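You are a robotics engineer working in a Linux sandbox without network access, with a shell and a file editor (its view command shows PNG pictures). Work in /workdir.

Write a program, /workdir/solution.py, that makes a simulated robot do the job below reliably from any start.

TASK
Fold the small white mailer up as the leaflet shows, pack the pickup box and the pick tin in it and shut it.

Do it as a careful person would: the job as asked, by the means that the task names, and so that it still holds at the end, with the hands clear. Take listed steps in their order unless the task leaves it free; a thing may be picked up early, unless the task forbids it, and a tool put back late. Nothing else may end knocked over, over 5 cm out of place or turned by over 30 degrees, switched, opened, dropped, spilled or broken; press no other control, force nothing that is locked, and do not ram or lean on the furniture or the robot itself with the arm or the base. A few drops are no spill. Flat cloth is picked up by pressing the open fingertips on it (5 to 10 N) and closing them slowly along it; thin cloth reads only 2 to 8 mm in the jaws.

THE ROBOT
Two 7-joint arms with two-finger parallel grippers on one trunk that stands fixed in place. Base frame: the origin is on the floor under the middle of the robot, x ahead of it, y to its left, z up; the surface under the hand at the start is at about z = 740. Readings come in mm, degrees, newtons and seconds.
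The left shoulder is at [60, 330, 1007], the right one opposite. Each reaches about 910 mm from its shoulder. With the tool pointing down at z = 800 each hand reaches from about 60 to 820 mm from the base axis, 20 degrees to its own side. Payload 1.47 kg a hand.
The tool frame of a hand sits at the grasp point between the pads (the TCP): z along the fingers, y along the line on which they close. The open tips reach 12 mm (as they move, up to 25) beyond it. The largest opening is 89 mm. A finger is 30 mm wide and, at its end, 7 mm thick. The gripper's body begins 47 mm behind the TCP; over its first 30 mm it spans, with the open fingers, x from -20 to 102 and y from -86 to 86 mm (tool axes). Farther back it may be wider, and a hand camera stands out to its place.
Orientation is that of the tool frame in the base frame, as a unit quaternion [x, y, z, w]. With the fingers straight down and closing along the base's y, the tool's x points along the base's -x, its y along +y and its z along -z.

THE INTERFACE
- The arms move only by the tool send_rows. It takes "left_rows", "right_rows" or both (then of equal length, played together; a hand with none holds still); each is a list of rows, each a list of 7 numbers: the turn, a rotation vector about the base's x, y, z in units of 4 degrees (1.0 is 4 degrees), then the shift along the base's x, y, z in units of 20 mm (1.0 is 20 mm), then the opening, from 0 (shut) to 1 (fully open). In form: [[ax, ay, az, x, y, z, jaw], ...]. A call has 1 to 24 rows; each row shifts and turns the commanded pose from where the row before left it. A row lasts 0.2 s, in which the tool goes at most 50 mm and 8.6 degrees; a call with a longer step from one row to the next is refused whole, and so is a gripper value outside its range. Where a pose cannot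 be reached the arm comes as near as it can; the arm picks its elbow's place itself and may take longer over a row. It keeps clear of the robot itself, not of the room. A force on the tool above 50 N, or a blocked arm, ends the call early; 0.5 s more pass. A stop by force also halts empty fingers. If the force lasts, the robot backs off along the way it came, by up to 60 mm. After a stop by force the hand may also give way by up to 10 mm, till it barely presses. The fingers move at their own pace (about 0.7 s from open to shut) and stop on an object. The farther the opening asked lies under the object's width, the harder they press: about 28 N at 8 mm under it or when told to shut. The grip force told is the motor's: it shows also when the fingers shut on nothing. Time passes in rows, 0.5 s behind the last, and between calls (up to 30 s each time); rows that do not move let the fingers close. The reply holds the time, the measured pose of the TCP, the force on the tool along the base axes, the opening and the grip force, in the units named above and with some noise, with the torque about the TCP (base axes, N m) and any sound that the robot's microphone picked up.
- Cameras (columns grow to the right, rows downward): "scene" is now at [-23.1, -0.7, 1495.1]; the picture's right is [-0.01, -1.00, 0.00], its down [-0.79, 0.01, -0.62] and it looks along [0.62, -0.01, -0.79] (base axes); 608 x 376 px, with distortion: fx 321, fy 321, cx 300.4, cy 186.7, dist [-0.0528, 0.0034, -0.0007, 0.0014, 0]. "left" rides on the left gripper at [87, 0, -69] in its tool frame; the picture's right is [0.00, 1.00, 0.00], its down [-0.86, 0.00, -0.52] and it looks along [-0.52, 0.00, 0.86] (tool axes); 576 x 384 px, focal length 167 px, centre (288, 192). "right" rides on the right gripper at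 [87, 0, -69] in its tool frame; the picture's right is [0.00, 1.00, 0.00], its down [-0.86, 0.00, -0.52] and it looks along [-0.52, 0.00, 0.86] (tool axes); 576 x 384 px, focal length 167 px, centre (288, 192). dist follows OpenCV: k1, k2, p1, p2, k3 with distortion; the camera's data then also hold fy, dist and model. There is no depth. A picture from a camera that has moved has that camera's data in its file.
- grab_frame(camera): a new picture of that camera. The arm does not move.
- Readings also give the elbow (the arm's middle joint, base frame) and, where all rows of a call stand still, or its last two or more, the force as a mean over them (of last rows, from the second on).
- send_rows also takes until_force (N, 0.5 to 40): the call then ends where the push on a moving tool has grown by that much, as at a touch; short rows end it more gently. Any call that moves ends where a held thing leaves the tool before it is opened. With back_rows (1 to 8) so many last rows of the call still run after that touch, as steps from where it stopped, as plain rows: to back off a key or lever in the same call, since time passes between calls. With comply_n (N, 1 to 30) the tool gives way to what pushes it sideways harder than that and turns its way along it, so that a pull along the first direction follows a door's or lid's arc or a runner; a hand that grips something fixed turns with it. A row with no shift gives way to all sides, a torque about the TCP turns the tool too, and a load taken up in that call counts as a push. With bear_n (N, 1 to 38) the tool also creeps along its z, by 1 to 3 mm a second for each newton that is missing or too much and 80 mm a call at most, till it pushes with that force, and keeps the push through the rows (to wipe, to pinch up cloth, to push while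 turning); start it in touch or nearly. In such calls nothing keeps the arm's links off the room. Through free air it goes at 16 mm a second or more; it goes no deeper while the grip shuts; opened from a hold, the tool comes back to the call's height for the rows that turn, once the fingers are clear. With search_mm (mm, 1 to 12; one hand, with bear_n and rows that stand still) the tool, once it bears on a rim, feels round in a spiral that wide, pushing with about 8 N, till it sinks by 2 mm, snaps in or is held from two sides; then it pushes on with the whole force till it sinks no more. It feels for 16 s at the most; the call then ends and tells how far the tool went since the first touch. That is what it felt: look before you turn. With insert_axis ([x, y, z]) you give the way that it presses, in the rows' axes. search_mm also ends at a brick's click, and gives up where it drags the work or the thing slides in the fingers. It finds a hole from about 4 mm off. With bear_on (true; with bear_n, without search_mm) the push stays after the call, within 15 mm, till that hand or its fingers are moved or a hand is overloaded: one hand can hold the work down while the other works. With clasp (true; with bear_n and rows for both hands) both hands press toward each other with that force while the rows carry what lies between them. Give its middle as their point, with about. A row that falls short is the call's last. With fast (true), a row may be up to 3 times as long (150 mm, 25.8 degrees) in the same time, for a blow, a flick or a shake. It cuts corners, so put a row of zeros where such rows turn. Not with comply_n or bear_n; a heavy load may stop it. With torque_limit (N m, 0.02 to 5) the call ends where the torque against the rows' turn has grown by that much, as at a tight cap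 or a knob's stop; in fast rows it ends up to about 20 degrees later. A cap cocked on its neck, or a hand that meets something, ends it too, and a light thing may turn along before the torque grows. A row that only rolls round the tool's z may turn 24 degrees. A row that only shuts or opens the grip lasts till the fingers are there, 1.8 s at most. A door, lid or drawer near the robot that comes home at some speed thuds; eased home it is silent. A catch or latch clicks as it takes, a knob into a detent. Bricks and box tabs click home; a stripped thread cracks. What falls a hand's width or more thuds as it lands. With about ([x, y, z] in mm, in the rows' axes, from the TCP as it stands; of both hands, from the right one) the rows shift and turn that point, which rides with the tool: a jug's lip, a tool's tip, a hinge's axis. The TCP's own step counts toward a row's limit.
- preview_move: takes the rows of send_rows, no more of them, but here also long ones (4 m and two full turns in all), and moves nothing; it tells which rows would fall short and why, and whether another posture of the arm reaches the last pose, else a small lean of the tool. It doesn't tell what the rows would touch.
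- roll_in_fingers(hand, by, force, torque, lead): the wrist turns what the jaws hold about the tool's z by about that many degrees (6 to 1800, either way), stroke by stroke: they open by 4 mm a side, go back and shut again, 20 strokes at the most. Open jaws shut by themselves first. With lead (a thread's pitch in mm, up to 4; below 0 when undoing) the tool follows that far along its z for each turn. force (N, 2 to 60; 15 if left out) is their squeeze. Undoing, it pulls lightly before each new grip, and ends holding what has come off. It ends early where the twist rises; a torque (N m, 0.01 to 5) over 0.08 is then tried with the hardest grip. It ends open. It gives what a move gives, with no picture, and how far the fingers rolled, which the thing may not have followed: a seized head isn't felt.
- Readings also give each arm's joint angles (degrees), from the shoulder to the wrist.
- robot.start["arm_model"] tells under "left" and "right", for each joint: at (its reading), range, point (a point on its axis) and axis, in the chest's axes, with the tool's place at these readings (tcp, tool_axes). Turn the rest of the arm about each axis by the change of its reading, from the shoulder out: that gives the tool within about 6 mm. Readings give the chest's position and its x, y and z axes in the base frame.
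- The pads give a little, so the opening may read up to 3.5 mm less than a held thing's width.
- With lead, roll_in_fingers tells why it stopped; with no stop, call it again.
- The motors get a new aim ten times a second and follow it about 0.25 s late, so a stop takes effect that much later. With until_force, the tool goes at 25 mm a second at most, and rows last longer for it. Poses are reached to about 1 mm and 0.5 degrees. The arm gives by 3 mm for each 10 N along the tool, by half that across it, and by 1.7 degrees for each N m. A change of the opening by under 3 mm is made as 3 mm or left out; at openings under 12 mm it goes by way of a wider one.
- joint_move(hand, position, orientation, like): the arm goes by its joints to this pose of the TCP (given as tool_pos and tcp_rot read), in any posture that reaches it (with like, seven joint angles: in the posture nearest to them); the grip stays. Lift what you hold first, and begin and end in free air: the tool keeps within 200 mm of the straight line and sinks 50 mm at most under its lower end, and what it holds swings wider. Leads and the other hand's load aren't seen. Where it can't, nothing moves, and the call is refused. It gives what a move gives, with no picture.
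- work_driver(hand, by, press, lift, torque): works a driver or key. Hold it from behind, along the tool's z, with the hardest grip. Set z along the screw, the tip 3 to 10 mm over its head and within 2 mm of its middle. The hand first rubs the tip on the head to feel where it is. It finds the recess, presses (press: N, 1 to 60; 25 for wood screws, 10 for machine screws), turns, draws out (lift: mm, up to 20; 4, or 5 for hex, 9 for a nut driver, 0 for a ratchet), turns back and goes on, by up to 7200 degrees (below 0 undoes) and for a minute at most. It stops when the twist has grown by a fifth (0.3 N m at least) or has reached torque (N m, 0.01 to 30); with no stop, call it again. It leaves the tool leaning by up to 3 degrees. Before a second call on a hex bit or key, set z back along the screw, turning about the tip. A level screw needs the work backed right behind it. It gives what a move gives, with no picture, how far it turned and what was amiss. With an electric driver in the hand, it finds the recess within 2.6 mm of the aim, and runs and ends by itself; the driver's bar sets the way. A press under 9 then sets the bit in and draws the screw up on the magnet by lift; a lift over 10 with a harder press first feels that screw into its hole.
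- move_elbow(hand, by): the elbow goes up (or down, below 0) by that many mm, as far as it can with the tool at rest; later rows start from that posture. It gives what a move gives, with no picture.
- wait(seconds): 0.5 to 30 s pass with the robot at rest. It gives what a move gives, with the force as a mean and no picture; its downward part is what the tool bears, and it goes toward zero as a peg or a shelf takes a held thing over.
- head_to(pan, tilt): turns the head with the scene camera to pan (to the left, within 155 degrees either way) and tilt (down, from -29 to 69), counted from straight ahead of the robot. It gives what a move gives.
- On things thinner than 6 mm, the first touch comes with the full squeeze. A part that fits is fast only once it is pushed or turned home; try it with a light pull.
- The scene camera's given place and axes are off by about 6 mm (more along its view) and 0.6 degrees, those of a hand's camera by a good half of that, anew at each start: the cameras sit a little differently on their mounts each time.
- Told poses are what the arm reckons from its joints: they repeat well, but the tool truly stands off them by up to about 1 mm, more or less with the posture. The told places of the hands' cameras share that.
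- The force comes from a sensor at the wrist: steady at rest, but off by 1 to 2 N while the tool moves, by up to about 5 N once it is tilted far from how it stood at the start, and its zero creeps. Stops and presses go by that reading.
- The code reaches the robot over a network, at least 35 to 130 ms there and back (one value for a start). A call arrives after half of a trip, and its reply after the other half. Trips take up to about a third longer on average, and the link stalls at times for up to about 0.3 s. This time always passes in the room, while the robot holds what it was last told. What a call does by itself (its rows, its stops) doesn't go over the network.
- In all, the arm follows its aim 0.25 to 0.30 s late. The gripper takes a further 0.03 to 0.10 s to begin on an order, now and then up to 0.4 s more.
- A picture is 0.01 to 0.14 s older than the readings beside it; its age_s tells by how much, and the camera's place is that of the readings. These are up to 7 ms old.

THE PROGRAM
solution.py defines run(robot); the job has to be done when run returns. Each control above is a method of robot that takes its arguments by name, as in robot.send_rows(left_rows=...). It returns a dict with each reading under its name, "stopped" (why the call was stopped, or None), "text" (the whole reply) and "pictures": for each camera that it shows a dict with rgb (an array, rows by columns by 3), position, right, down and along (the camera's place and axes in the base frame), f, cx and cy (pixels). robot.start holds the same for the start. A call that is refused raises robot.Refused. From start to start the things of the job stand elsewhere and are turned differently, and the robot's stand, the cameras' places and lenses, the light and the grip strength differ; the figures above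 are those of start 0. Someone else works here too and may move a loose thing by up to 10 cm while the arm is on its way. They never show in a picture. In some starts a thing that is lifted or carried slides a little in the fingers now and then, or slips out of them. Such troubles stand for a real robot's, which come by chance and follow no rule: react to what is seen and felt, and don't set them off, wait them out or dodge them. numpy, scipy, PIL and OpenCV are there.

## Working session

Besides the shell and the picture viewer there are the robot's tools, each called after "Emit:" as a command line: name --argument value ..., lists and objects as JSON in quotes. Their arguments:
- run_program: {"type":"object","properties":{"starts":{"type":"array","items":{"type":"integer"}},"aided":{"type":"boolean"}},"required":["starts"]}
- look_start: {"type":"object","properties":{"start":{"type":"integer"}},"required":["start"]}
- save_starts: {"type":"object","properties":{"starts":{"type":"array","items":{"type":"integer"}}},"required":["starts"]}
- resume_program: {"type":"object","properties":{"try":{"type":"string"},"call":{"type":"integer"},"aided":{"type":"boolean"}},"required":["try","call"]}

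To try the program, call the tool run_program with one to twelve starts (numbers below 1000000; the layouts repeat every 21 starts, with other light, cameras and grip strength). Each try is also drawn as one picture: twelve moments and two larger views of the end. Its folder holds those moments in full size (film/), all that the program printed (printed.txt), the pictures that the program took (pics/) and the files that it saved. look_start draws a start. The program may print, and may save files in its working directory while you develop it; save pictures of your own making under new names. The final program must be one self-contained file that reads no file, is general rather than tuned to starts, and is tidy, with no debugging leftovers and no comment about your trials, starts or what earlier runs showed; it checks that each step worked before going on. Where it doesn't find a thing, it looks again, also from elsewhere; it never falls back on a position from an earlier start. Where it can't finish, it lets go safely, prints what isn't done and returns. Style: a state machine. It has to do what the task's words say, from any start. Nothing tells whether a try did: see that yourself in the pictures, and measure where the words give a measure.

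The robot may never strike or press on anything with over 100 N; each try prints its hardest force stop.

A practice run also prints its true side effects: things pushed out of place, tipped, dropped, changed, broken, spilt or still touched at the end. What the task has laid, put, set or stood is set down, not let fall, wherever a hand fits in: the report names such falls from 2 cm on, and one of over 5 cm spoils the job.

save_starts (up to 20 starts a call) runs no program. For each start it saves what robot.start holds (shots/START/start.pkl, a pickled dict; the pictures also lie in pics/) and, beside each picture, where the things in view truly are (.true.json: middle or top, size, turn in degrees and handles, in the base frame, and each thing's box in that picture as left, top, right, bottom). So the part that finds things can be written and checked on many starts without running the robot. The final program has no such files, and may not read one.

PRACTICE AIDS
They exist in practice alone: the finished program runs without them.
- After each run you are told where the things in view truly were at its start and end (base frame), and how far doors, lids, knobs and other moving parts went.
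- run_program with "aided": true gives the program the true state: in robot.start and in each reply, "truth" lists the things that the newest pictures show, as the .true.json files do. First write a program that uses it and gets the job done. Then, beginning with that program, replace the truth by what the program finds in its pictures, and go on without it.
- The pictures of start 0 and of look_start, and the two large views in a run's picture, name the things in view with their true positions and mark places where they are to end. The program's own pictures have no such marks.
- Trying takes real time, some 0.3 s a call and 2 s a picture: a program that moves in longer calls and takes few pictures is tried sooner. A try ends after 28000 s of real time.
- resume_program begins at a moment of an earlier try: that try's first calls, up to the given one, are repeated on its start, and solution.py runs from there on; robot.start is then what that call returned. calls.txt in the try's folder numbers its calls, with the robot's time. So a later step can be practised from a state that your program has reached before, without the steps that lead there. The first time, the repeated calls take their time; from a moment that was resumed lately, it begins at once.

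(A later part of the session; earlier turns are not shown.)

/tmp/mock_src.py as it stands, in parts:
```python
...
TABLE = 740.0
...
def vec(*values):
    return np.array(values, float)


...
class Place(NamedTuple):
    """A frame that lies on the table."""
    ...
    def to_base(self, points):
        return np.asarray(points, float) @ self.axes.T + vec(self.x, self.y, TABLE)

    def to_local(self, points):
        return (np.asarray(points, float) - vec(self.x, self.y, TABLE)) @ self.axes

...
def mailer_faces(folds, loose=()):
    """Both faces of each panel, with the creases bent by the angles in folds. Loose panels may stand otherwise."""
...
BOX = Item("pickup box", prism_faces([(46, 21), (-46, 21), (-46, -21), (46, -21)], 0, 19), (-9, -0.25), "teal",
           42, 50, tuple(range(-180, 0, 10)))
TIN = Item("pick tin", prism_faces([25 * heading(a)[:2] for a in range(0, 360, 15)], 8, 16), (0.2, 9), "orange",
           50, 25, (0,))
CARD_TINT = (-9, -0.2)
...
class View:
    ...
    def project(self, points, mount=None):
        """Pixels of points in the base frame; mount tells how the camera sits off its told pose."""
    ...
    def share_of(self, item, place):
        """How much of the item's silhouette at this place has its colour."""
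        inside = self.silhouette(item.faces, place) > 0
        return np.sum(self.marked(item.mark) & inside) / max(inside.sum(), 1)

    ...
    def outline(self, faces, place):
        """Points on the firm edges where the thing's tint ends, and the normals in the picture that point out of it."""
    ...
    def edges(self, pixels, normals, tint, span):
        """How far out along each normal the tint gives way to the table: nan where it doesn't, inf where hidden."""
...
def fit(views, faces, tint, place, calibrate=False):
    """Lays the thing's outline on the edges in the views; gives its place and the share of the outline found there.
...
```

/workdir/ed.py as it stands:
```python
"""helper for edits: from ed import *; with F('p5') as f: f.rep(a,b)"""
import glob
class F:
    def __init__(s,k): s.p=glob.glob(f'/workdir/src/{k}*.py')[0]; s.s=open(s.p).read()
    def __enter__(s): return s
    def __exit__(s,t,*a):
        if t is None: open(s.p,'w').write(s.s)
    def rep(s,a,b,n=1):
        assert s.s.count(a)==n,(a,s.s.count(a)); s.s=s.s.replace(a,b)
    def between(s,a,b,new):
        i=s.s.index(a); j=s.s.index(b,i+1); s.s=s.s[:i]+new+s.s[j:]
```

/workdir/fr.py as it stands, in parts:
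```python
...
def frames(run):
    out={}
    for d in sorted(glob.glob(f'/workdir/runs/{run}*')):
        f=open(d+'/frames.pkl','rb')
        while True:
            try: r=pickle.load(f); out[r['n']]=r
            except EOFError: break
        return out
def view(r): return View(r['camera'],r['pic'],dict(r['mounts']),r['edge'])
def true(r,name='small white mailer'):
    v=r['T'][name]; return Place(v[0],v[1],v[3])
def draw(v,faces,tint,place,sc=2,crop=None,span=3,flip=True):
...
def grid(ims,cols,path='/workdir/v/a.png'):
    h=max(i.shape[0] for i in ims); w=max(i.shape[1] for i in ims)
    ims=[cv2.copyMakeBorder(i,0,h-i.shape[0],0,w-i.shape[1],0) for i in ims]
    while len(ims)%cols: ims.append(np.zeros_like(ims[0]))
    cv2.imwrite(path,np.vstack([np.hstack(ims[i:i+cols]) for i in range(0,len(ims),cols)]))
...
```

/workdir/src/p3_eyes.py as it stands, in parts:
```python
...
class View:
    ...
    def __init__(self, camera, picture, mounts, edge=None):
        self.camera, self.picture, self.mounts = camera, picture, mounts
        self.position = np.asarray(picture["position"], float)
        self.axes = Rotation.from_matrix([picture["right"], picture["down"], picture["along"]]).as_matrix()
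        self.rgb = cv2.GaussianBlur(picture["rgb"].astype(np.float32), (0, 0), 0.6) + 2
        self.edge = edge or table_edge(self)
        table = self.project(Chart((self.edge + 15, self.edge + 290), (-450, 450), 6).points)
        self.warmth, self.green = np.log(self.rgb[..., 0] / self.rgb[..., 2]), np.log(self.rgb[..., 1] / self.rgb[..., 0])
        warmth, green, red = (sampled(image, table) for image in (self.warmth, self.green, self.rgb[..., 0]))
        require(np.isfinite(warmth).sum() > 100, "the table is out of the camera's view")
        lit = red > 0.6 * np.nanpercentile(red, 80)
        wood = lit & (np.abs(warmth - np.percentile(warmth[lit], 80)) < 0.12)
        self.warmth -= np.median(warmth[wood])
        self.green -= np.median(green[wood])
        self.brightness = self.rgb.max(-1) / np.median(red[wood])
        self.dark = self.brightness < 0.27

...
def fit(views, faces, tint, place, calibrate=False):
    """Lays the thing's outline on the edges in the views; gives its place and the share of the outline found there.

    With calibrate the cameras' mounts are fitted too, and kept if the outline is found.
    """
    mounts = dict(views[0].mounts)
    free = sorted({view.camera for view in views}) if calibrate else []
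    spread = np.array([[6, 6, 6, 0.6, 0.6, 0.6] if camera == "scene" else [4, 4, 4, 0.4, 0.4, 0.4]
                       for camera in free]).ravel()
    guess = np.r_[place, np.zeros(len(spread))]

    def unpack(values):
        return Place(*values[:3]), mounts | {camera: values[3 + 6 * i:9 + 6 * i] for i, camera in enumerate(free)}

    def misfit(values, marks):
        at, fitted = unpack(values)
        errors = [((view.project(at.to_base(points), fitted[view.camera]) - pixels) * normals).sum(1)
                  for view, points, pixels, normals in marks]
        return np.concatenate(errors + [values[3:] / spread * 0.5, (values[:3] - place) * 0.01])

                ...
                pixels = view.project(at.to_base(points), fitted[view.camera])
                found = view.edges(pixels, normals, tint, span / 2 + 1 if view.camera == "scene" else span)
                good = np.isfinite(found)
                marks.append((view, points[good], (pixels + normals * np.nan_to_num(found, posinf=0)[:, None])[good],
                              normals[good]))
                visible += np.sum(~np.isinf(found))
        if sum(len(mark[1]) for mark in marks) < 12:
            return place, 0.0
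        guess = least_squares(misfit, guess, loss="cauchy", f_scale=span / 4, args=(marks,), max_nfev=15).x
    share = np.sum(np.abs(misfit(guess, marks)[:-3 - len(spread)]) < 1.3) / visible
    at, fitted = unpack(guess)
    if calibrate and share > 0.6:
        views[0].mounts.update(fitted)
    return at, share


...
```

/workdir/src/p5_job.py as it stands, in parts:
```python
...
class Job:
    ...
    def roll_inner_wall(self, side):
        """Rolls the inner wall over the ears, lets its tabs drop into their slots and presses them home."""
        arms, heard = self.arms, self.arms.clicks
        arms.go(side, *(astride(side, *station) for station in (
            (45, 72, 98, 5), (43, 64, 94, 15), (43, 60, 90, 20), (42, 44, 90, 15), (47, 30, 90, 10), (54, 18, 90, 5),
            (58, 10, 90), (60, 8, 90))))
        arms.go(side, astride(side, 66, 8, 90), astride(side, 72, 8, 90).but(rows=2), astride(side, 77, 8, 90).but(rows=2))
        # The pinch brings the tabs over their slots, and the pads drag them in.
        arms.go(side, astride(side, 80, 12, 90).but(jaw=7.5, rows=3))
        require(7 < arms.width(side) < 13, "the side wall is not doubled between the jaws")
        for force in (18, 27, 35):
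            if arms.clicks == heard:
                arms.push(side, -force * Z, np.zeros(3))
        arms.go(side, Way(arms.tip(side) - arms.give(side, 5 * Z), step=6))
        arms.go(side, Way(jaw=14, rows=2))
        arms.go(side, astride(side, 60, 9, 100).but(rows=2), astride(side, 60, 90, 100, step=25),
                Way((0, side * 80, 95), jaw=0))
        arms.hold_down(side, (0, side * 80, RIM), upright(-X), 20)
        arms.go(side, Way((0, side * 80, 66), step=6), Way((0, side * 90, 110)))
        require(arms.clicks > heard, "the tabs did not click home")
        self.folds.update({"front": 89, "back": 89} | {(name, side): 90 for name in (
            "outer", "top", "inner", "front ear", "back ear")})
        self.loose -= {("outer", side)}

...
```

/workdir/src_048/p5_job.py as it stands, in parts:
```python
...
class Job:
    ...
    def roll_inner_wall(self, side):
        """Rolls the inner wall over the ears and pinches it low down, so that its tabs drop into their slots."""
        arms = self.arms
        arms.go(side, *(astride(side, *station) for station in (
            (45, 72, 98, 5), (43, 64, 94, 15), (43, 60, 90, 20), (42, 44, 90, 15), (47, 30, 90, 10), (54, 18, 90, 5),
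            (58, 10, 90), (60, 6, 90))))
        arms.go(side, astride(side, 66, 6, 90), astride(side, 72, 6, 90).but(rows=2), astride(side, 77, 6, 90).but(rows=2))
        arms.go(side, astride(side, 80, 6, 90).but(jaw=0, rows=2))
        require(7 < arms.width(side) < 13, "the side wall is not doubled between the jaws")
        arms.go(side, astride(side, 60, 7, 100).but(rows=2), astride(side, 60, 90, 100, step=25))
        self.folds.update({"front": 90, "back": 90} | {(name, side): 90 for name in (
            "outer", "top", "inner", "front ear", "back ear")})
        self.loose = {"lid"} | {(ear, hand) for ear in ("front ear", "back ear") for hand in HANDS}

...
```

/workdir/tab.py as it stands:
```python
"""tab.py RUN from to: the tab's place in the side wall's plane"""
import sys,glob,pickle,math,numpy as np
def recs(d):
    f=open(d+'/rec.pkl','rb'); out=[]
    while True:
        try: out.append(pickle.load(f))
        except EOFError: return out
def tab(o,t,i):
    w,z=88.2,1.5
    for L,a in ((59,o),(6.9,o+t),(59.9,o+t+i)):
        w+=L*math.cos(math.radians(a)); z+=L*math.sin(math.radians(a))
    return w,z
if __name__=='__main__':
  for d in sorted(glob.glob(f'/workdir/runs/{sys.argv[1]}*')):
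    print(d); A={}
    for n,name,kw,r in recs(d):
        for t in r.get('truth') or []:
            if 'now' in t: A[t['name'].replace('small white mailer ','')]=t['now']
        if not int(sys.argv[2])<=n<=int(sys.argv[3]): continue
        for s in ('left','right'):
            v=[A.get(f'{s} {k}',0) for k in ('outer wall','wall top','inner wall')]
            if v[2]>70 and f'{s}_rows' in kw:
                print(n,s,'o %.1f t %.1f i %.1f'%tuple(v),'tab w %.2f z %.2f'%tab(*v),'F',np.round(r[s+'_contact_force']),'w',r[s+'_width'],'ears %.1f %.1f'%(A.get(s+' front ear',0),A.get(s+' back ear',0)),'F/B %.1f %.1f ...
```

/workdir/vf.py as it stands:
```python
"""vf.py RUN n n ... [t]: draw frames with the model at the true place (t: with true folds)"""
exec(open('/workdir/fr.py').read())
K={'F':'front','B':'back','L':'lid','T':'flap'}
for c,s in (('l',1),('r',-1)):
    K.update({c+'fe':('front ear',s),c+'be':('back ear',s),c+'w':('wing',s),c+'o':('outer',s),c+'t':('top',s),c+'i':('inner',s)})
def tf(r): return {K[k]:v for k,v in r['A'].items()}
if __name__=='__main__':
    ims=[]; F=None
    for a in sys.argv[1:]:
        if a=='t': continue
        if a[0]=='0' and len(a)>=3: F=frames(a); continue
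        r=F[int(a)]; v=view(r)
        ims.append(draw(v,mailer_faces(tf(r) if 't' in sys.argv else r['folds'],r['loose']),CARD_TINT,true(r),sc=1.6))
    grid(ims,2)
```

```bash
cd /workdir; python3 tab.py 055 110 200 | awk 'NR<60' | cut -c1-110; python3 lg.py 055 PACK_BOX | cut -c1-170
```

```text
/workdir/runs/055_start0
132 left o 89.3 t 73.1 i 99.2 tab w 73.59 z 3.32 F [ 0. -2.  5.] w 16.5 ears 89.5 89.5 F/B 91.1 91.0 
133 left o 90.0 t 69.5 i 110.5 tab w 81.74 z 3.02 F [-0. -1. -1.] w 9.2 ears 89.5 89.5 F/B 91.3 91.3 
134 left o 90.0 t 70.2 i 109.9 tab w 81.81 z 2.94 F [ 5. -3.  9.] w 9.5 ears 89.5 89.5 F/B 91.3 91.3 
135 left o 90.0 t 70.8 i 109.3 tab w 81.79 z 2.87 F [ 3. -1. 15.] w 9.5 ears 89.5 89.5 F/B 91.3 91.3 
136 left o 89.9 t 71.3 i 108.9 tab w 81.88 z 2.82 F [ 3. -3. 14.] w 9.5 ears 89.5 89.5 F/B 91.3 91.3 
137 left o 89.9 t 71.7 i 108.5 tab w 81.86 z 2.78 F [ 1. -1. 16.] w 9.5 ears 89.5 89.5 F/B 91.3 91.3 
138 left o 89.9 t 73.3 i 106.9 tab w 81.80 z 2.59 F [ 5. -2. 22.] w 9.5 ears 89.5 89.5 F/B 91.3 91.3 
139 left o 89.8 t 75.1 i 105.1 tab w 81.74 z 2.40 F [ 2. -3. 23.] w 9.5 ears 89.5 89.5 F/B 91.3 91.3 
140 left o 89.7 t 80.2 i 100.2 tab w 81.82 z 1.81 F [ 2.  0. 25.] w 9.5 ears 89.5 89.5 F/B 91.3 91.3 CLICK
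141 left o 89.7 t 80.3 i 100.1 tab w 81.82 z 1.80 F [ 1. -1.  3.] w 9.5 ears 89.5 89.5 F/B 91.3 91.3 
142 left o 89.6 t 80.7 i 98.8 tab w 80.87 z 1.77 F [0. 0. 0.] w 13.5 ears 89.5 89.5 F/B 91.3 91.2 
143 left o 89.6 t 80.7 i 98.5 tab w 80.56 z 1.77 F [-0.  0.  0.] w 0.0 ears 89.5 89.5 F/B 91.3 91.2 
144 left o 89.6 t 80.7 i 98.5 tab w 80.56 z 1.77 F [-0. -0.  0.] w 0.0 ears 89.5 89.5 F/B 91.3 91.2 
145 left o 89.6 t 93.9 i 86.5 tab w 81.72 z 0.18 F [ 3. -1. 18.] w 0.0 ears 89.5 89.5 F/B 91.3 91.2 
146 left o 89.6 t 94.9 i 85.6 tab w 81.84 z 0.06 F [ 1. -1. 19.] w 0.0 ears 89.5 89.5 F/B 91.3 91.2 
147 left o 89.6 t 93.7 i 85.6 tab w 80.57 z 0.21 F [0. 0. 1.] w 0.0 ears 89.5 89.5 F/B 91.3 91.2 
149 left o 89.6 t 93.7 i 85.6 tab w 80.57 z 0.21 F [-0.  0.  0.] w 0.0 ears 89.5 89.5 F/B 91.1 91.1 
153 left o 89.6 t 93.7 i 85.6 tab w 80.57 z 0.21 F [-0.  0.  0.] w 0.0 ears 89.5 89.5 F/B 91.1 91.1 
156 left o 89.6 t 93.7 i 85.6 tab w 80.57 z 0.21 F [-0.  0.  0.] w 2.8 ears 89.5 89.5 F/B 90.6 90.9 
159 left o 89.5 t 93.4 i 85.9 tab w 80.57 z 0.26 F [-0.  0.  1.] w 2.8 ears 89.5 89.5 F/B 90.0 88.6 
160 left o 89.5 t 93.3 i 86.0 tab w 80.57 z 0.27 F [0. 2. 5.] w 2.8 ears 89.5 89.4 F/B 89.8 88.6 
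165 right o 89.3 t 73.5 i 98.6 tab w 73.37 z 3.31 F [-0.  2.  6.] w 16.8 ears 89.4 89.4 F/B 90.1 87.7 
166 right o 89.9 t 71.8 i 108.3 tab w 81.75 z 2.77 F [ 1.  1. -3.] w 9.2 ears 89.5 89.5 F/B 90.1 87.4 
167 right o 89.9 t 72.3 i 107.8 tab w 81.73 z 2.71 F [5. 2. 7.] w 9.5 ears 89.5 89.5 F/B 90.1 87.4 
168 right o 89.9 t 73.0 i 107.2 tab w 81.81 z 2.63 F [ 6.  2. 11.] w 9.5 ears 89.5 89.5 F/B 90.1 87.4 
169 right o 89.9 t 73.5 i 106.7 tab w 81.80 z 2.57 F [ 3.  1. 15.] w 9.5 ears 89.5 89.5 F/B 90.1 87.4 
170 right o 89.8 t 74.0 i 106.2 tab w 81.78 z 2.52 F [ 3.  1. 14.] w 9.5 ears 89.5 89.5 F/B 90.1 87.5 
171 right o 89.7 t 79.2 i 101.1 tab w 81.74 z 1.93 F [ 4.  1. 21.] w 9.5 ears 89.5 89.5 F/B 90.1 87.5 
172 right o 89.7 t 80.4 i 100.0 tab w 81.82 z 1.79 F [ 4.  2. 22.] w 9.5 ears 89.5 89.5 F/B 90.1 88.5 CLICK
173 right o 89.7 t 80.6 i 99.8 tab w 81.81 z 1.76 F [ 3.  0. 24.] w 9.5 ears 89.5 89.5 F/B 90.1 88.9 
174 right o 89.7 t 80.7 i 99.7 tab w 81.81 z 1.75 F [ 1.  0. 24.] w 9.5 ears 89.5 89.5 F/B 90.1 88.9 
175 right o 89.7 t 80.8 i 99.6 tab w 81.81 z 1.74 F [1. 2. 5.] w 9.5 ears 89.5 89.5 F/B 90.1 88.9 
176 right o 89.6 t 80.8 i 98.4 tab w 80.55 z 1.76 F [0. 1. 0.] w 13.5 ears 89.5 89.5 F/B 90.2 89.1 
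177 right o 89.6 t 80.8 i 98.4 tab w 80.55 z 1.76 F [0. 1. 0.] w 0.0 ears 89.5 89.5 F/B 90.2 89.1 
178 right o 89.6 t 80.8 i 98.4 tab w 80.55 z 1.76 F [0. 1. 0.] w 0.0 ears 89.5 89.5 F/B 90.2 89.1 
179 right o 89.6 t 93.7 i 86.7 tab w 81.72 z 0.20 F [ 4.  2. 18.] w 0.0 ears 89.5 89.5 F/B 90.1 89.1 
180 right o 89.8 t 94.7 i 85.7 tab w 81.74 z 0.06 F [ 2.  1. 19.] w 0.0 ears 89.5 89.5 F/B 90.0 89.1 
181 right o 89.5 t 93.5 i 85.8 tab w 80.57 z 0.25 F [0. 1. 0.] w 0.0 ears 89.5 89.5 F/B 90.1 89.1 
182 left o 89.5 t 93.2 i 86.1 tab w 80.57 z 0.29 F [-0.  0.  0.] w 30.0 ears 89.5 89.5 F/B 90.1 89.1 
183 left o 89.5 t 93.2 i 86.1 tab w 80.57 z 0.29 F [-0.  0.  0.] w 30.0 ears 89.5 89.5 F/B 90.1 89.3 
185 right o 89.5 t 93.5 i 85.8 tab w 80.57 z 0.25 F [0. 1. 0.] w 0.0 ears 89.5 89.5 F/B 90.1 89.3 
187 left o 89.5 t 93.2 i 86.1 tab w 80.57 z 0.29 F [-0.  0.  0.] w 0.0 ears 89.5 89.5 F/B 90.1 89.3 
187 right o 89.5 t 93.5 i 85.8 tab w 80.57 z 0.25 F [0. 1. 0.] w 0.0 ears 89.5 89.5 F/B 90.1 89.3 
190 left o 89.5 t 93.2 i 86.1 tab w 80.57 z 0.29 F [-0. -0.  0.] w 0.0 ears 89.5 89.5 F/B 90.1 89.3 
190 right o 89.5 t 93.5 i 85.8 tab w 80.57 z 0.25 F [0. 1. 0.] w 0.0 ears 89.5 89.5 F/B 90.1 89.3 
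193 left o 89.5 t 93.2 i 86.1 tab w 80.57 z 0.29 F [-0. -0.  0.] w 0.0 ears 89.5 89.5 F/B 90.1 89.3 
193 right o 89.5 t 93.5 i 85.8 tab w 80.57 z 0.25 F [0. 1. 0.] w 0.0 ears 89.5 89.5 F/B 90.1 89.3 
196 left o 89.5 t 93.2 i 86.1 tab w 80.57 z 0.29 F [-0. -0.  0.] w 0.0 ears 89.5 89.5 F/B 90.1 89.3 
196 right o 89.5 t 93.5 i 85.8 tab w 80.57 z 0.25 F [0. 1. 0.] w 0.0 ears 89.5 89.5 F/B 90.1 89.3 
200 right o 89.5 t 93.5 i 85.8 tab w 80.57 z 0.25 F [0. 1. 1.] w 0.0 ears 89.5 89.5 F/B 90.1 89.3 
##### 055_start0
===== PACK_BOX after call 182 L=-17 B=88 F=90 lbe=90 rbe=90 rfe=90 lfe=90 ro=89 li=86 lt=94 lo=90 rw=-2 ri=86 rt=94
183 park:919  |L 0,270,250 F-0,0,0 w30.0 # B=89
209 pack:1308>pick:1057  |L 0,-0,6 F-0,-0,0 w42.0 # box@579,262,751,-73,0
210 pack_box:1328>pack:1309  |L -0,-1,100 F-0,-0,-1 w42.0 # box@579,262,845,-73,0
211 pack_box:1328>pack:1311  |L 3,14,99 F-0,0,-1 w42.0 # box@495,-37,844,179,0
212 locate:883 left # box@495,-36,844,179,0
   locate: err 2.3,-0.5,-0.2 before 0.8,0.1,-0.1
213 pack_box:1328>pack:1314  |L 2,14,78 F-0,-0,-0 w42.0 # box@496,-37,823,179,0
214 pack:1315>set_down:1070  |L 3,14,7 F0,0,1 w42.0 # box@496,-37,753,179,0 >> stopped in row 15 (left hand): touchne, as far along as the tool got
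215 pack:1315>set_down:1073  |L 2,14,46 F-0,0,0 w50.0 # box@496,-37,752,179,0
216 pack_box:1329  |L 1,8,12 F-0,0,0 # box@498,-4,752,179,0
   locate: err 4.7,-0.6,-0.5 before 2.3,-0.5,-0.2
   locate REPLACED
===== PACK_TIN after call 219 L=-17 B=89 F=90 lbe=90 rbe=90 rfe=90 lfe=90 ro=89 li=86 lt=94 lo=90 rw=-2 ri=86 rt=94
!!!!! SETBACK the pick tin is hard to make out
===== PACK_TIN after call 252 L=-17 B=89 F=90 lbe=90 rbe=90 rfe=90 lfe=90 ro=89 li=86 lt=94 lo=90 rw=-2 ri=86 rt=94
```

```bash
cd /workdir && cp -r src src_055; python3 lg.py 055 199 252 -v | cut -c1-150 | grep -v "^[0-9]* .*park" | head -90; cat fr.py
```

```text
##### 055_start0
199  scene #
204 pack:1308>pick:1038  |L -0,0,104 F-0,-0,0 w68.0 #
205 pack:1308>pick:1039 left #
   fit ['left'] 5 580,258,-74 share 0.64
206 pack:1308>pick:1038  |L 0,-0,32 F-0,-0,0 w68.0 #
207 pack:1308>pick:1039 left #
   fit ['left'] 5 579,265,-73 share 0.57
208 pack:1308>pick:1055  |L 0,-0,1 F0,-0,1 w68.0 #
209 pack:1308>pick:1057  |L 0,-0,6 F-0,-0,0 w42.0 # box@579,262,751,-73,0
210 pack_box:1328>pack:1309  |L -0,-1,100 F-0,-0,-1 w42.0 # box@579,262,845,-73,0
211 pack_box:1328>pack:1311  |L 3,14,99 F-0,0,-1 w42.0 # box@495,-37,844,179,0
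212 locate:883 left # box@495,-36,844,179,0
   fit ['left'] 49 496,-52,-1 share 0.96
   locate: err 2.3,-0.5,-0.2 before 0.8,0.1,-0.1
213 pack_box:1328>pack:1314  |L 2,14,78 F-0,-0,-0 w42.0 # box@496,-37,823,179,0
214 pack:1315>set_down:1070  |L 3,14,7 F0,0,1 w42.0 # box@496,-37,753,179,0 >> stopped in row 15 (left hand): touchne, as far along as the tool got
215 pack:1315>set_down:1073  |L 2,14,46 F-0,0,0 w50.0 # box@496,-37,752,179,0
216 pack_box:1329  |L 1,8,12 F-0,0,0 # box@498,-4,752,179,0
217 pack_box:1331>packed:1320  |L 30,1,130 F-0,0,0 w88.8 #
218 locate:883 left #
   fit ['left'] 49 499,-52,-2 share 0.93
   locate: err 4.7,-0.6,-0.5 before 2.3,-0.5,-0.2
   locate REPLACED
219 pack_box:1331>packed:1325  |L -1,151,150 F-0,0,0 #
===== PACK_TIN after call 219 L=-17 B=89 F=90 lbe=90 rbe=90 rfe=90 lfe=90 ro=89 li=86 lt=94 lo=90 rw=-2 ri=86 rt=94
224 pack:1308>pick:1038  |R 0,-0,102 F0,-1,0 w76.0 #
225 pack:1308>pick:1039 right #
   fit ['right'] 25 597,-338,89 share 0.28
226 pack:1308>pick:1043  |R 0,-0,143 F0,-0,0 w76.5 #
227 pack:1308>pick:1044 right #
228 pack:1308>pick:1044 scene #
   fit ['right', 'scene'] 25 594,-339,-56 share 0.52
229 pack:1308>pick:1038  |R 0,-0,103 F0,-1,0 w76.5 #
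230 pack:1308>pick:1039 right #
   fit ['right'] 25 594,-337,10 share 0.25
231 pack:1308>pick:1043  |R 0,-0,143 F0,-0,0 w76.5 #
232 pack:1308>pick:1044 right #
233 pack:1308>pick:1044 scene #
   fit ['right', 'scene'] 25 590,-340,-55 share 0.51
234 pack:1308>pick:1038  |R 0,0,102 F0,-0,0 w76.5 #
235 pack:1308>pick:1039 right #
   fit ['right'] 25 591,-339,11 share 0.26
236 pack:1308>pick:1043  |R -0,-0,142 F0,-1,1 w76.5 #
237 pack:1308>pick:1044 right #
238 pack:1308>pick:1044 scene #
   fit ['right', 'scene'] 25 590,-340,-58 share 0.47
239 pack:1308>pick:1038  |R 0,0,102 F1,-0,0 w76.5 #
240 pack:1308>pick:1039 right #
   fit ['right'] 25 594,-344,-7 share 0.65
241 pack:1308>pick:1038  |R -0,-0,30 F1,-0,0 w76.5 #
242 pack:1308>pick:1039 right #
   fit ['right'] 25 593,-335,54 share 0.33
243 pack:1308>pick:1043  |R 0,-0,143 F0,-1,0 w76.5 #
244 pack:1308>pick:1044 right #
245 pack:1308>pick:1044 scene #
   fit ['right', 'scene'] 25 588,-343,-56 share 0.41
246 pack:1308>pick:1038  |R 1,0,102 F0,-1,0 w76.5 #
247 pack:1308>pick:1039 right #
   fit ['right'] 25 590,-343,-125 share 0.27
248 pack:1308>pick:1043  |R -0,-0,143 F1,-1,0 w76.5 #
249 pack:1308>pick:1044 right #
250 pack:1308>pick:1044 scene #
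   fit ['right', 'scene'] 25 595,-340,-57 share 0.54
!!!!! SETBACK the pick tin is hard to make out
251 let_go:929  |L 499,-295,250 F0,-0,0 w12.0 #
252 let_go:929  |R -0,-0,232 F0,-1,0 w88.5 #
===== PACK_TIN after call 252 L=-17 B=89 F=90 lbe=90 rbe=90 rfe=90 lfe=90 ro=89 li=86 lt=94 lo=90 rw=-2 ri=86 rt=94
"""helpers to replay saved frames offline"""
import sys,glob,pickle
exec(''.join(open(f).read() for f in sorted(glob.glob('/workdir/src/p*.py'))))
np.set_printoptions(precision=1,suppress=True,linewidth=200)
def frames(run):
    out={}
    for d in sorted(glob.glob(f'/workdir/runs/{run}*')):
        f=open(d+'/frames.pkl','rb')
        while True:
            try: r=pickle.load(f); out[r['n']]=r
            except EOFError: break
        return out
def view(r): return View(r['camera'],r['pic'],dict(r['mounts']),r['edge'])
def true(r,name='small white mailer'):
    v=r['T'][name]; return Place(v[0],v[1],v[3])
def draw(v,faces,tint,place,sc=2,crop=None,span=3,flip=True):
    im=cv2.resize(v.picture['rgb'][...,::-1],None,fx=sc,fy=sc,interpolation=cv2.INTER_CUBIC)
    pts,n=v.outline(faces,place)
    px=v.project(place.to_base(pts)) if len(pts) else np.zeros((0,2))
    f=v.edges(px,n,tint,span) if len(pts) else []
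    for p,k,e in zip(px,n,f):
        q=tuple(((p+.5)*sc).astype(int))
        cv2.circle(im,q,1,(255,0,0) if np.isinf(e) else (0,0,255) if np.isnan(e) else (0,255,0) if abs(e)<1.3 else (0,255,255),-1)
    if crop:
        c=((v.project(place.to_base(vec(0,0,8))[None])[0])*sc).astype(int); im=cv2.copyMakeBorder(im,*[2000]*4,0)
        im=im[c[1]+2000-crop:c[1]+2000+crop,c[0]+2000-crop:c[0]+2000+crop]
    return im[::-1,::-1].copy() if flip and v.camera!='scene' else im
def grid(ims,cols,path='/workdir/v/a.png'):
    h=max(i.shape[0] for i in ims); w=max(i.shape[1] for i in ims)
    ims=[cv2.copyMakeBorder(i,0,h-i.shape[0],0,w-i.shape[1],0) for i in ims]
    while len(ims)%cols: ims.append(np.zeros_like(ims[0]))
    cv2.imwrite(path,np.vstack([np.hstack(ims[i:i+cols]) for i in range(0,len(ims),cols)]))
def recs(run):
    f=open(sorted(glob.glob(f'/workdir/runs/{run}*'))[0]+'/rec.pkl','rb'); out={}
    while True:
        try: r=pickle.load(f); out[r[0]]=r[1:]
        except EOFError: return out
```

```bash
cd /workdir && cat > t3.py <<'EOF'
exec(open('/workdir/fr.py').read())
F=frames('055'); ims=[]
for n,it,nm in ((225,TIN,'pick tin'),(242,TIN,'pick tin'),(227,TIN,'pick tin'),(205,BOX,'pickup box'),(207,BOX,'pickup box')):
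    r=F[n]; v=view(r)
    ims.append(draw(v,it.faces,it.tint,true(r,nm),sc=3,crop=240))
    if n==242:
        w=np.clip(v.warmth*200+128,0,255).astype(np.uint8)
        v2=view(r); v2.picture=dict(v2.picture,rgb=np.dstack([w]*3)); ims.append(draw(v2,it.faces,it.tint,true(r,nm),sc=3,crop=240))
grid(ims,3)
EOF
python3 t3.py
```

```text
(no output)
```

View /workdir/v/a.png

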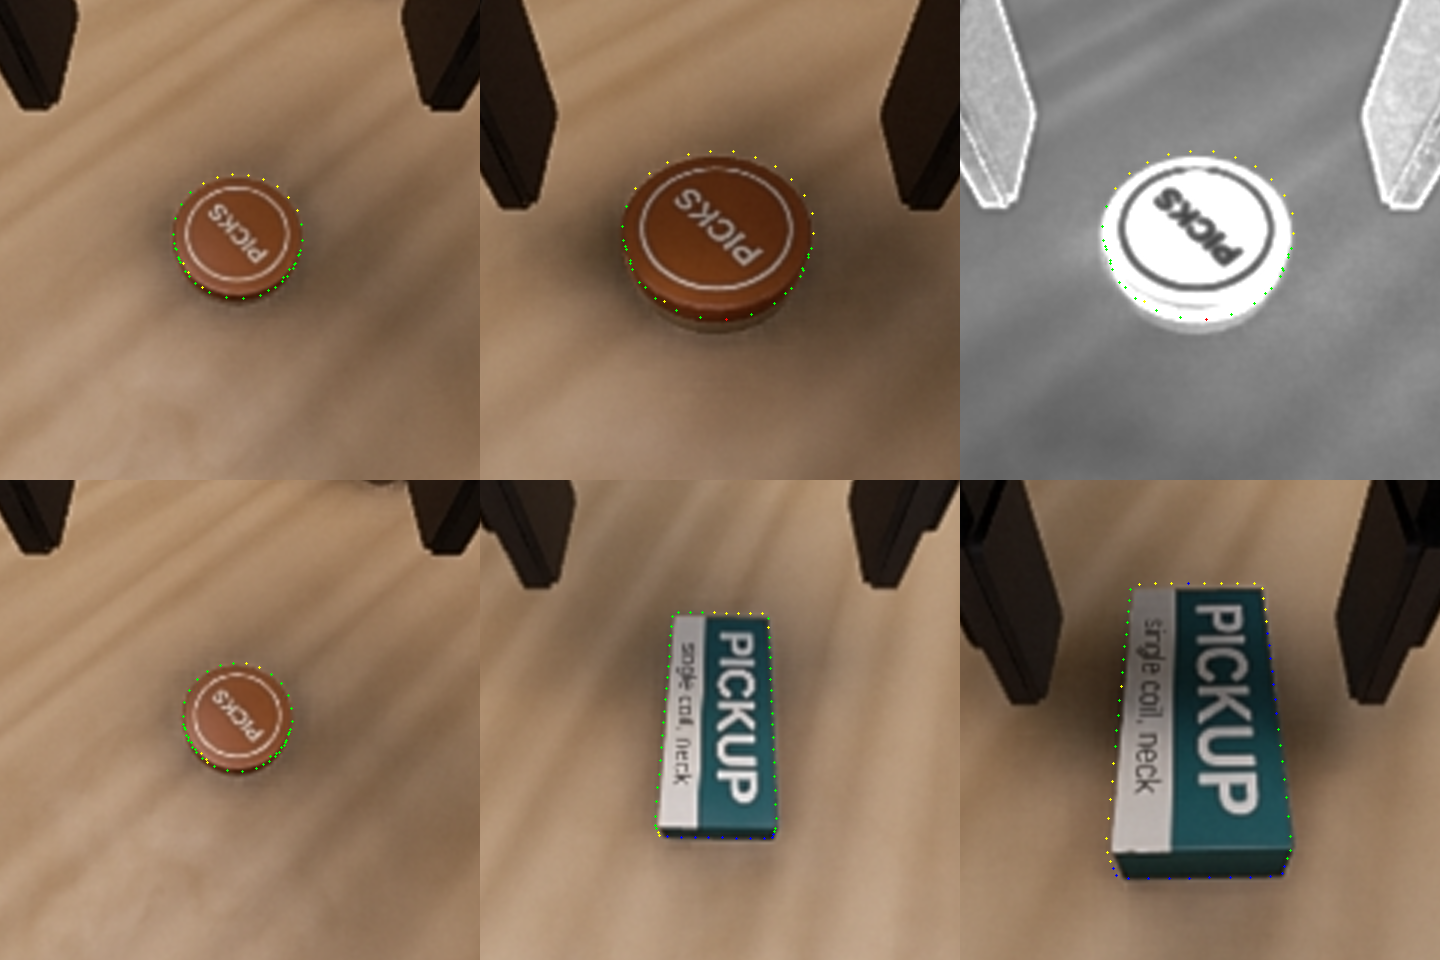

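```bash
cd /workdir && python3 - <<'EOF'
from ed import *
with F('p3') as f:
    f.rep("(values[:3] - place) * 0.01]","(values[:3] - place) * (0.01, 0.01, 0.3)]")
EOF
cat > t3.py <<'EOF'
exec(open('/workdir/fr.py').read())
F=frames('055')
for n,it,nm in [(n,TIN,'pick tin') for n in (225,227,230,235,240,242,247)]+[(205,BOX,'pickup box'),(207,BOX,'pickup box')]:
    r=F[n]; v=view(r); t=true(r,nm)
    for d in ((3,-4,3),(-5,3,-4)):
        p,s=fit([v],it.faces,it.tint,Place(t.x+d[0],t.y+d[1],t.yaw+d[2]))
        print(n,vec(*t.to_local(vec(p.x,p.y,TABLE))[:2],p.yaw-t.yaw),'%.2f'%s,'%.2f'%v.share_of(it,p),end=' | ')
    print()
for n,r in F.items():
    if 185<n<200 or n in (212,218):
        v=view(r); t=true(r); o=[]
        for d in ((3,-3,1),(-3,3,-1)):
            p,s=fit([v],mailer_faces(r['folds'],r['loose']),CARD_TINT,Place(t.x+d[0],t.y+d[1],t.yaw+d[2]))
            o+=[vec(*t.to_local(vec(p.x,p.y,TABLE))[:2],p.yaw-t.yaw),'%.2f'%s]
        print(n,r['camera'],t.to_local(v.position),*o)
print(r['folds'],r['loose'])
EOF
python3 t3.py; python3 vf.py 055 188 191 194 212 218 198
```

```text
225 [ 0.7  1.1 55.4] 0.63 0.62 | 225 [ -8.6   3.8 -81.9] 0.23 0.50 | 
227 [ 0.4  0.5 50.2] 0.78 0.53 | 227 [ -5.7  -1.5 -71.8] 0.28 0.49 | 
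230 [ 2.   4.4 74.8] 0.24 0.58 | 230 [ -3.1   2.6 -73.1] 0.19 0.60 | 
235 [ -5.9  -0.7 -61. ] 0.34 0.54 | 235 [-0.6  6.4 67.1] 0.38 0.54 | 
240 [ 0.4  5.1 71. ] 0.27 0.56 | 240 [-10.2   2.9 -79.7] 0.33 0.48 | 
242 [-1.2  7.3 63. ] 0.23 0.61 | 242 [ -8.8   2.1 -63.5] 0.33 0.55 | 
247 [-1.4  1.7 37.5] 0.88 0.61 | 247 [ -4.5   1.9 -72. ] 0.25 0.56 | 
205 [-1.8  0.5 -0.2] 0.73 0.46 | 205 [ 4.2  0.3 -0.5] 0.67 0.44 | 
207 [-2.6  0.9 -0.2] 0.52 0.38 | 207 [4.8 0.9 0.1] 0.42 0.35 | 
188 left [  2.2  38.4 222.7] [ 1.3  0.4 -0.6] 0.96 [ 1.3  0.4 -0.5] 0.96
189 right [  0.2 -38.5 225.1] [ 1.5 -0.7 -0.5] 0.93 [ 1.4 -0.7 -0.4] 0.91
191 left [-49.4  48.3 222.4] [ 1.7  0.3 -0.8] 0.86 [ 1.6 -0.  -1.2] 0.95
192 right [-50.5 -48.9 225.2] [ 0.7 -0.4  0.1] 0.83 [ 0.9 -0.4 -0.1] 0.94
194 left [-79.3 110.  222.3] [2.  1.9 0.1] 0.71 [ 2.  -0.2 -0.1] 0.78
195 right [ -80.8 -109.3  223.9] [ 0.5 -0.7 -0.2] 0.63 [ 0.6 -1.  -0.4] 0.68
197 left [ 88.6 169.5 243.6] [1.  0.  0.7] 0.62 [0.7 1.  1.3] 0.54
198 right [  88.3 -169.6  245.7] [ 2.1 -0.6 -0.5] 0.47 [ 2.1 -0.6 -0.5] 0.40
199 scene [-520.1   41.8  752.3] [2.7 1.8 0.8] 0.77 [ 1.9  0.4 -0.6] 0.85
212 left [-82.4  14.9 191. ] [ 2.3 -0.5 -0.2] 0.92 [ 2.3 -0.5 -0.2] 0.92
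218 left [-53.2   0.4 223.1] [ 4.3 -0.6 -0.2] 0.90 [ 3.5 -0.6 -0.3] 0.75
{'back': 89, 'lid': -25, ('back ear', 1): 90, ('back ear', -1): 90, 'front': 89, ('front ear', 1): 90, ('front ear', -1): 90, ('outer', 1): 90, ('top', 1): 90, ('inner', 1): 90, ('outer', -1): 90, ('top', -1): 90, ('inner', -1): 90} {'lid'}
```

View /workdir/v/a.png

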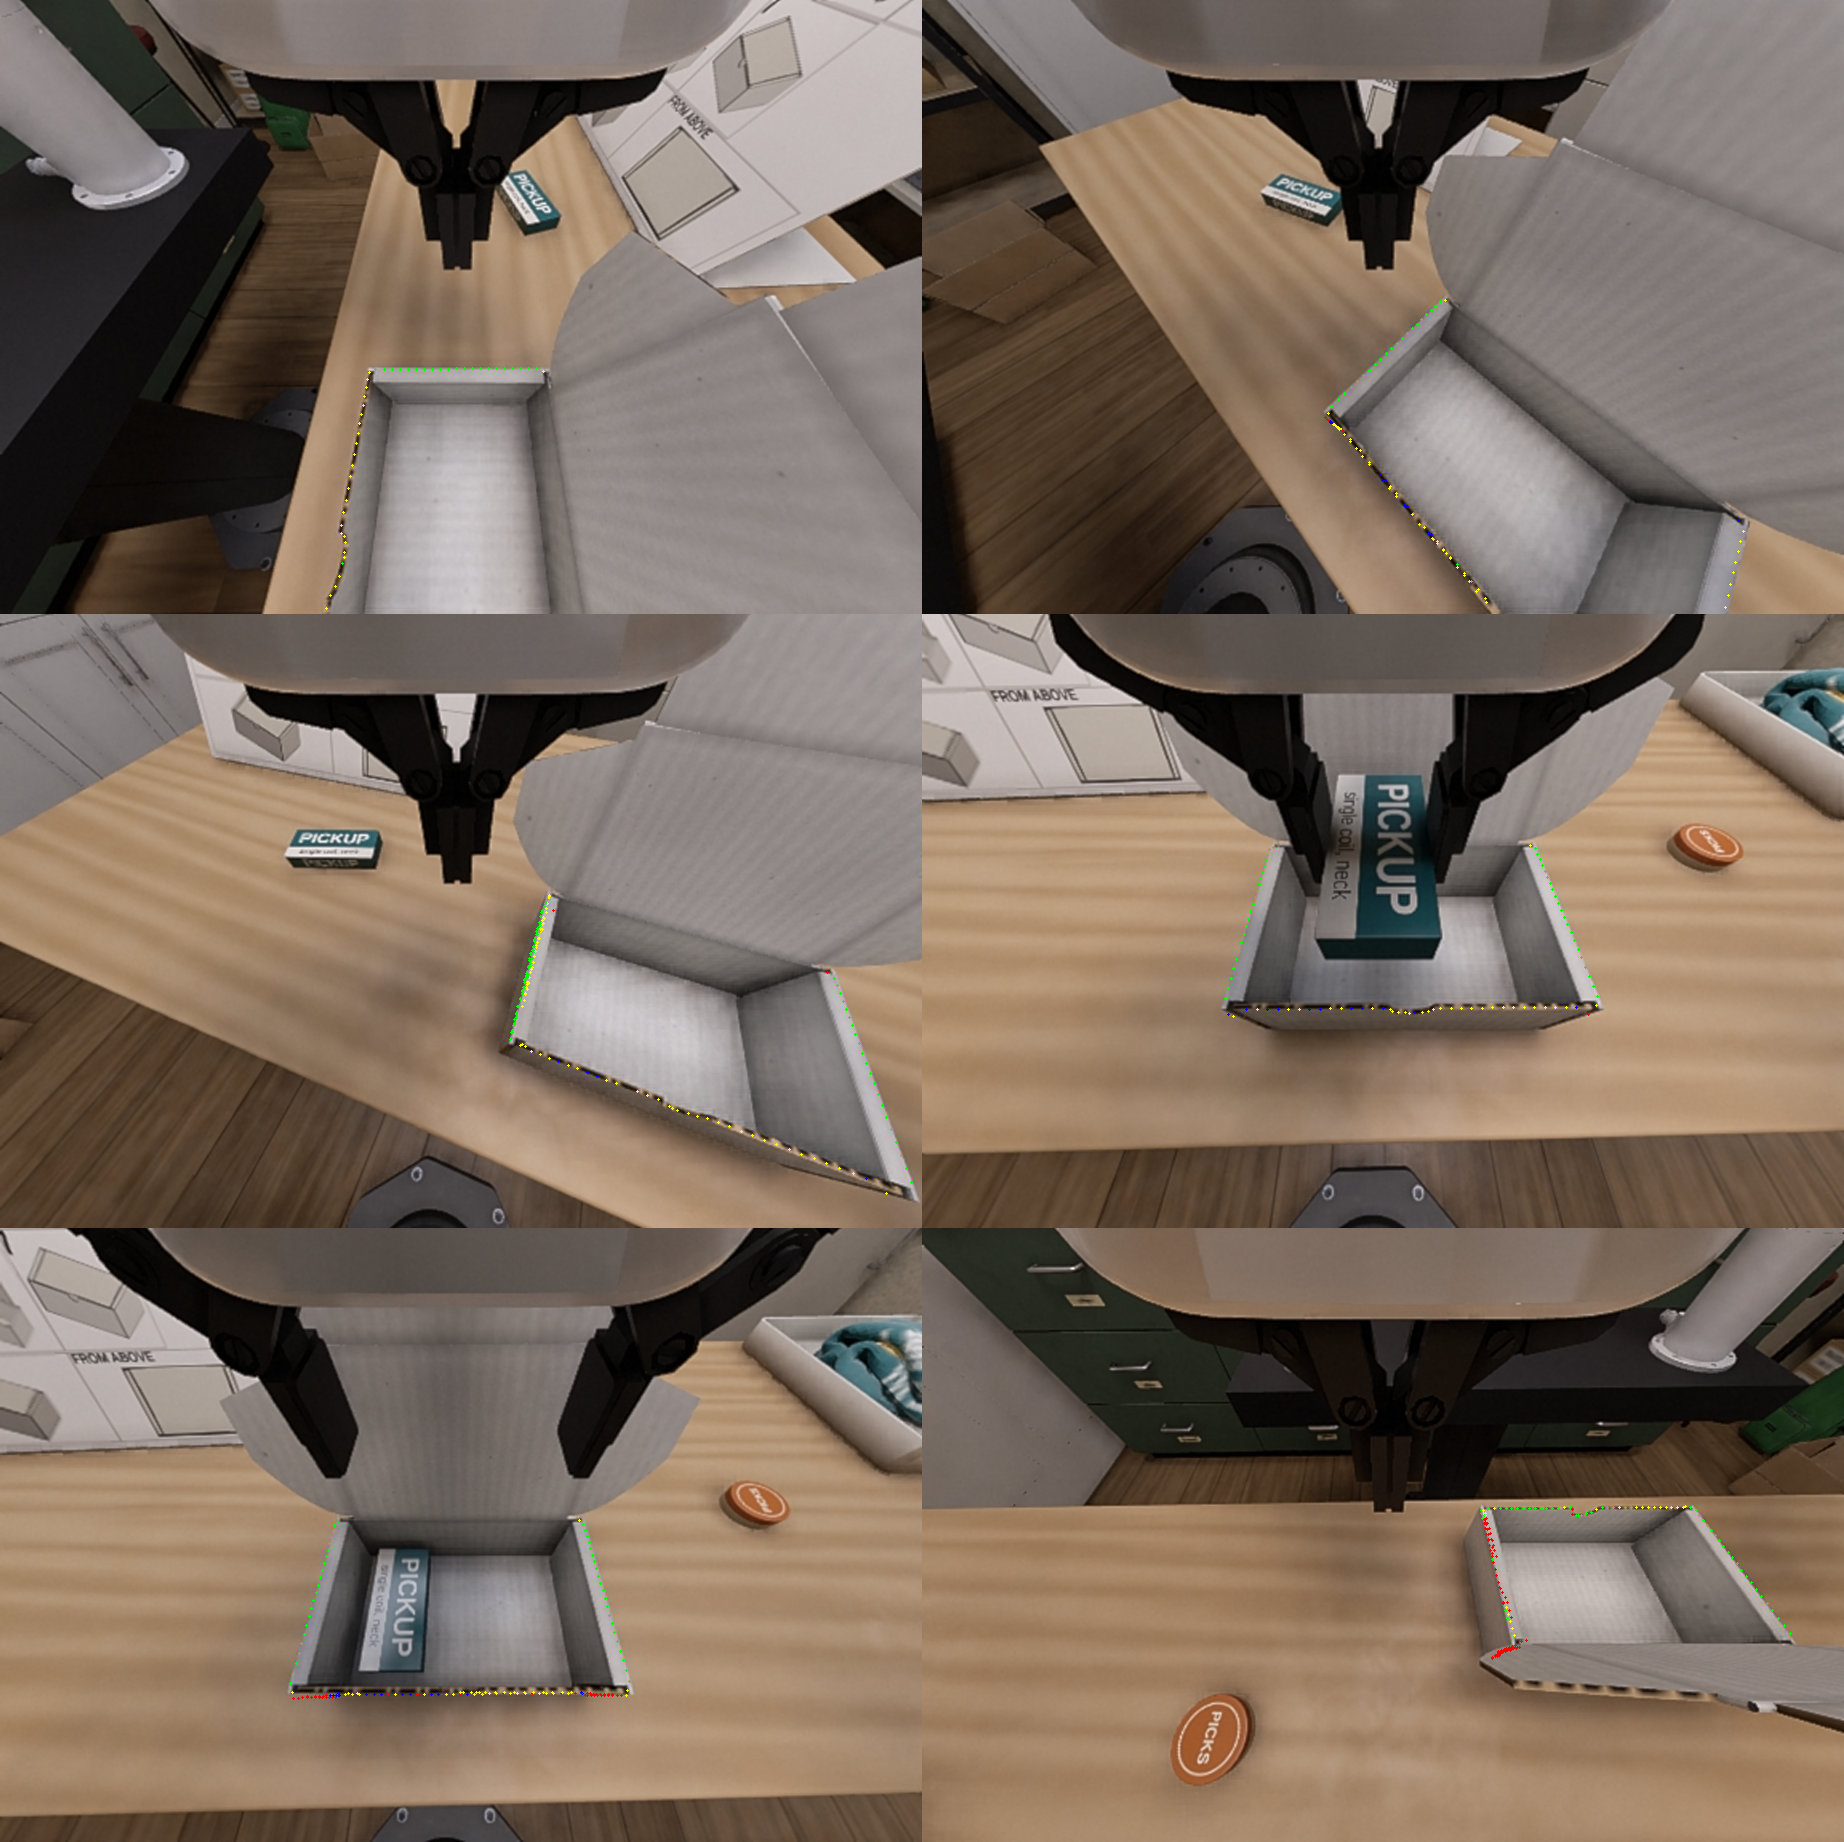

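```bash
cd /workdir && python3 - <<'EOF'
from ed import *
with F('p3') as f:
    f.rep("(values[:3] - place) * (0.01, 0.01, 0.3)]","(values[:3] - place) * 0.01]")
    f.rep("""    guess = np.r_[place, np.zeros(len(spread))]
""","""    guess, leeway = np.r_[place, np.zeros(len(spread))], np.r_[np.inf, np.inf, 10, np.full(len(spread), np.inf)]
    bounds = guess - leeway, guess + leeway
""")
    f.rep("least_squares(misfit, guess, loss=","least_squares(misfit, guess, bounds=bounds, loss=")
    f.rep("self.dark = self.brightness < 0.27","self.dark = (self.brightness < 0.27) & (self.green < 0.55)")
with F('p5') as f:
    f.rep('{"front": 89, "back": 89}','{"front": 90, "back": 90}')
EOF
sed -i "s/v=view(r); t=true(r); o=\[\]/v=view(r); t=true(r); o=[]; r['folds'].update(front=90,back=90)/" t3.py; python3 t3.py
```

```text
225 [ 4.4 -9.  -7. ] 0.48 0.53 | 225 [ -0.7   1.  -14. ] 1.00 0.63 | 
227 [-0.5  1.5 13. ] 1.00 0.54 | 227 [ -1.    1.4 -14. ] 1.00 0.53 | 
230 [ 0.1  1.2 13. ] 1.00 0.65 | 230 [  1.3  -8.9 -11.7] 0.43 0.54 | 
235 [ 2.3 -9.  -7. ] 0.41 0.53 | 235 [-0.2  1.8  6. ] 0.96 0.63 | 
240 [-0.2  1.4 13. ] 1.00 0.63 | 240 [-0.5  2.1  6. ] 1.00 0.63 | 
242 [ 7.7 -8.7 13. ] 0.25 0.54 | 242 [ -0.6   0.4 -14. ] 0.68 0.69 | 
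247 [-0.1  1.3 13. ] 0.98 0.62 | 247 [ -1.   1. -14.] 1.00 0.62 | 
205 [-1.8  0.5 -0.3] 0.68 0.46 | 205 [ 1.9 -0.4  1.8] 0.64 0.45 | 
207 [-2.4  0.8 -0.4] 0.57 0.49 | 207 [ 4.6  0.3 -1. ] 0.50 0.46 | 
188 left [  2.2  38.4 222.7] [ 0.3  0.4 -0.6] 0.96 [ 0.3  0.4 -0.5] 0.98
189 right [  0.2 -38.5 225.1] [ 0.4 -0.7 -0.4] 0.93 [ 0.4 -0.7 -0.3] 0.91
191 left [-49.4  48.3 222.4] [ 1.1  0.3 -0.9] 0.83 [ 1.1  0.2 -1.1] 0.83
192 right [-50.5 -48.9 225.2] [-0.8 -0.4 -0. ] 0.88 [-0.2 -0.5  0. ] 0.86
194 left [-79.3 110.  222.3] [ 1.   2.4 -0.1] 0.69 [ 1.  -0.2 -0.1] 0.78
195 right [ -80.8 -109.3  223.9] [-0.5 -0.7 -0.3] 0.63 [-0.4 -1.1 -0.4] 0.65
197 left [ 88.6 169.5 243.6] [ 0.6 -0.3 -0.1] 0.75 [0.6 0.3 0.1] 0.76
198 right [  88.3 -169.6  245.7] [ 1.2 -0.6 -0.5] 0.43 [ 1.1 -0.7 -0.6] 0.48
199 scene [-520.1   41.8  752.3] [0.3 1.7 0.7] 0.74 [ 0.7  0.5 -0.3] 0.83
212 left [-82.4  14.9 191. ] [ 1.3 -0.5 -0.2] 0.93 [ 1.3 -0.5 -0.2] 0.95
218 left [-53.2   0.4 223.1] [ 5.1 -0.6 -0.4] 0.90 [ 2.6 -0.6 -0.5] 0.61
{'back': 89, 'lid': -25, ('back ear', 1): 90, ('back ear', -1): 90, 'front': 89, ('front ear', 1): 90, ('front ear', -1): 90, ('outer', 1): 90, ('top', 1): 90, ('inner', 1): 90, ('outer', -1): 90, ('top', -1): 90, ('inner', -1): 90} {'lid'}
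```

```bash
cd /workdir && cat > t4.py <<'EOF'
exec(open('/workdir/fr.py').read())
F=frames('055'); ims=[]
for n in (205,207):
    r=F[n]; v=view(r); t=true(r,'pickup box')
    p,s=fit([v],BOX.faces,BOX.tint,Place(t.x-5,t.y+3,t.yaw-4))
    ims.append(draw(v,BOX.faces,BOX.tint,p,sc=4,crop=260,span=8))
    w=np.clip(v.warmth*150+128,0,255).astype(np.uint8); w[v.dark]=255
    v.picture=dict(v.picture,rgb=np.dstack([w]*3)); ims.append(draw(v,BOX.faces,BOX.tint,t,sc=4,crop=260,span=8))
    pts,nn=v.outline(BOX.faces,t); e=v.edges(v.project(t.to_base(pts)),nn,BOX.tint,8)
    for k in (-46,46): print(n,k,e[np.abs(pts[:,0]-k)<.1])
grid(ims,4)
EOF
python3 t4.py
```

```text
205 -46 [-1.3 -1.1 -1.3 -2.8 -2.7 -2.7 -2.8 -3. ]
205 46 [-3.  -2.4 -1.3 -1.   inf -1.6  inf -1.4  inf  inf  inf  inf -0.5 -0.8  inf  inf]
207 -46 [-1.6 -1.8 -1.9  inf -3.5 -3.3 -3.3 -3.4]
207 46 [ inf  inf -3.1 -1.8  inf  inf  inf  inf  inf  inf  inf  inf -0.6 -1.1  inf  inf]
```

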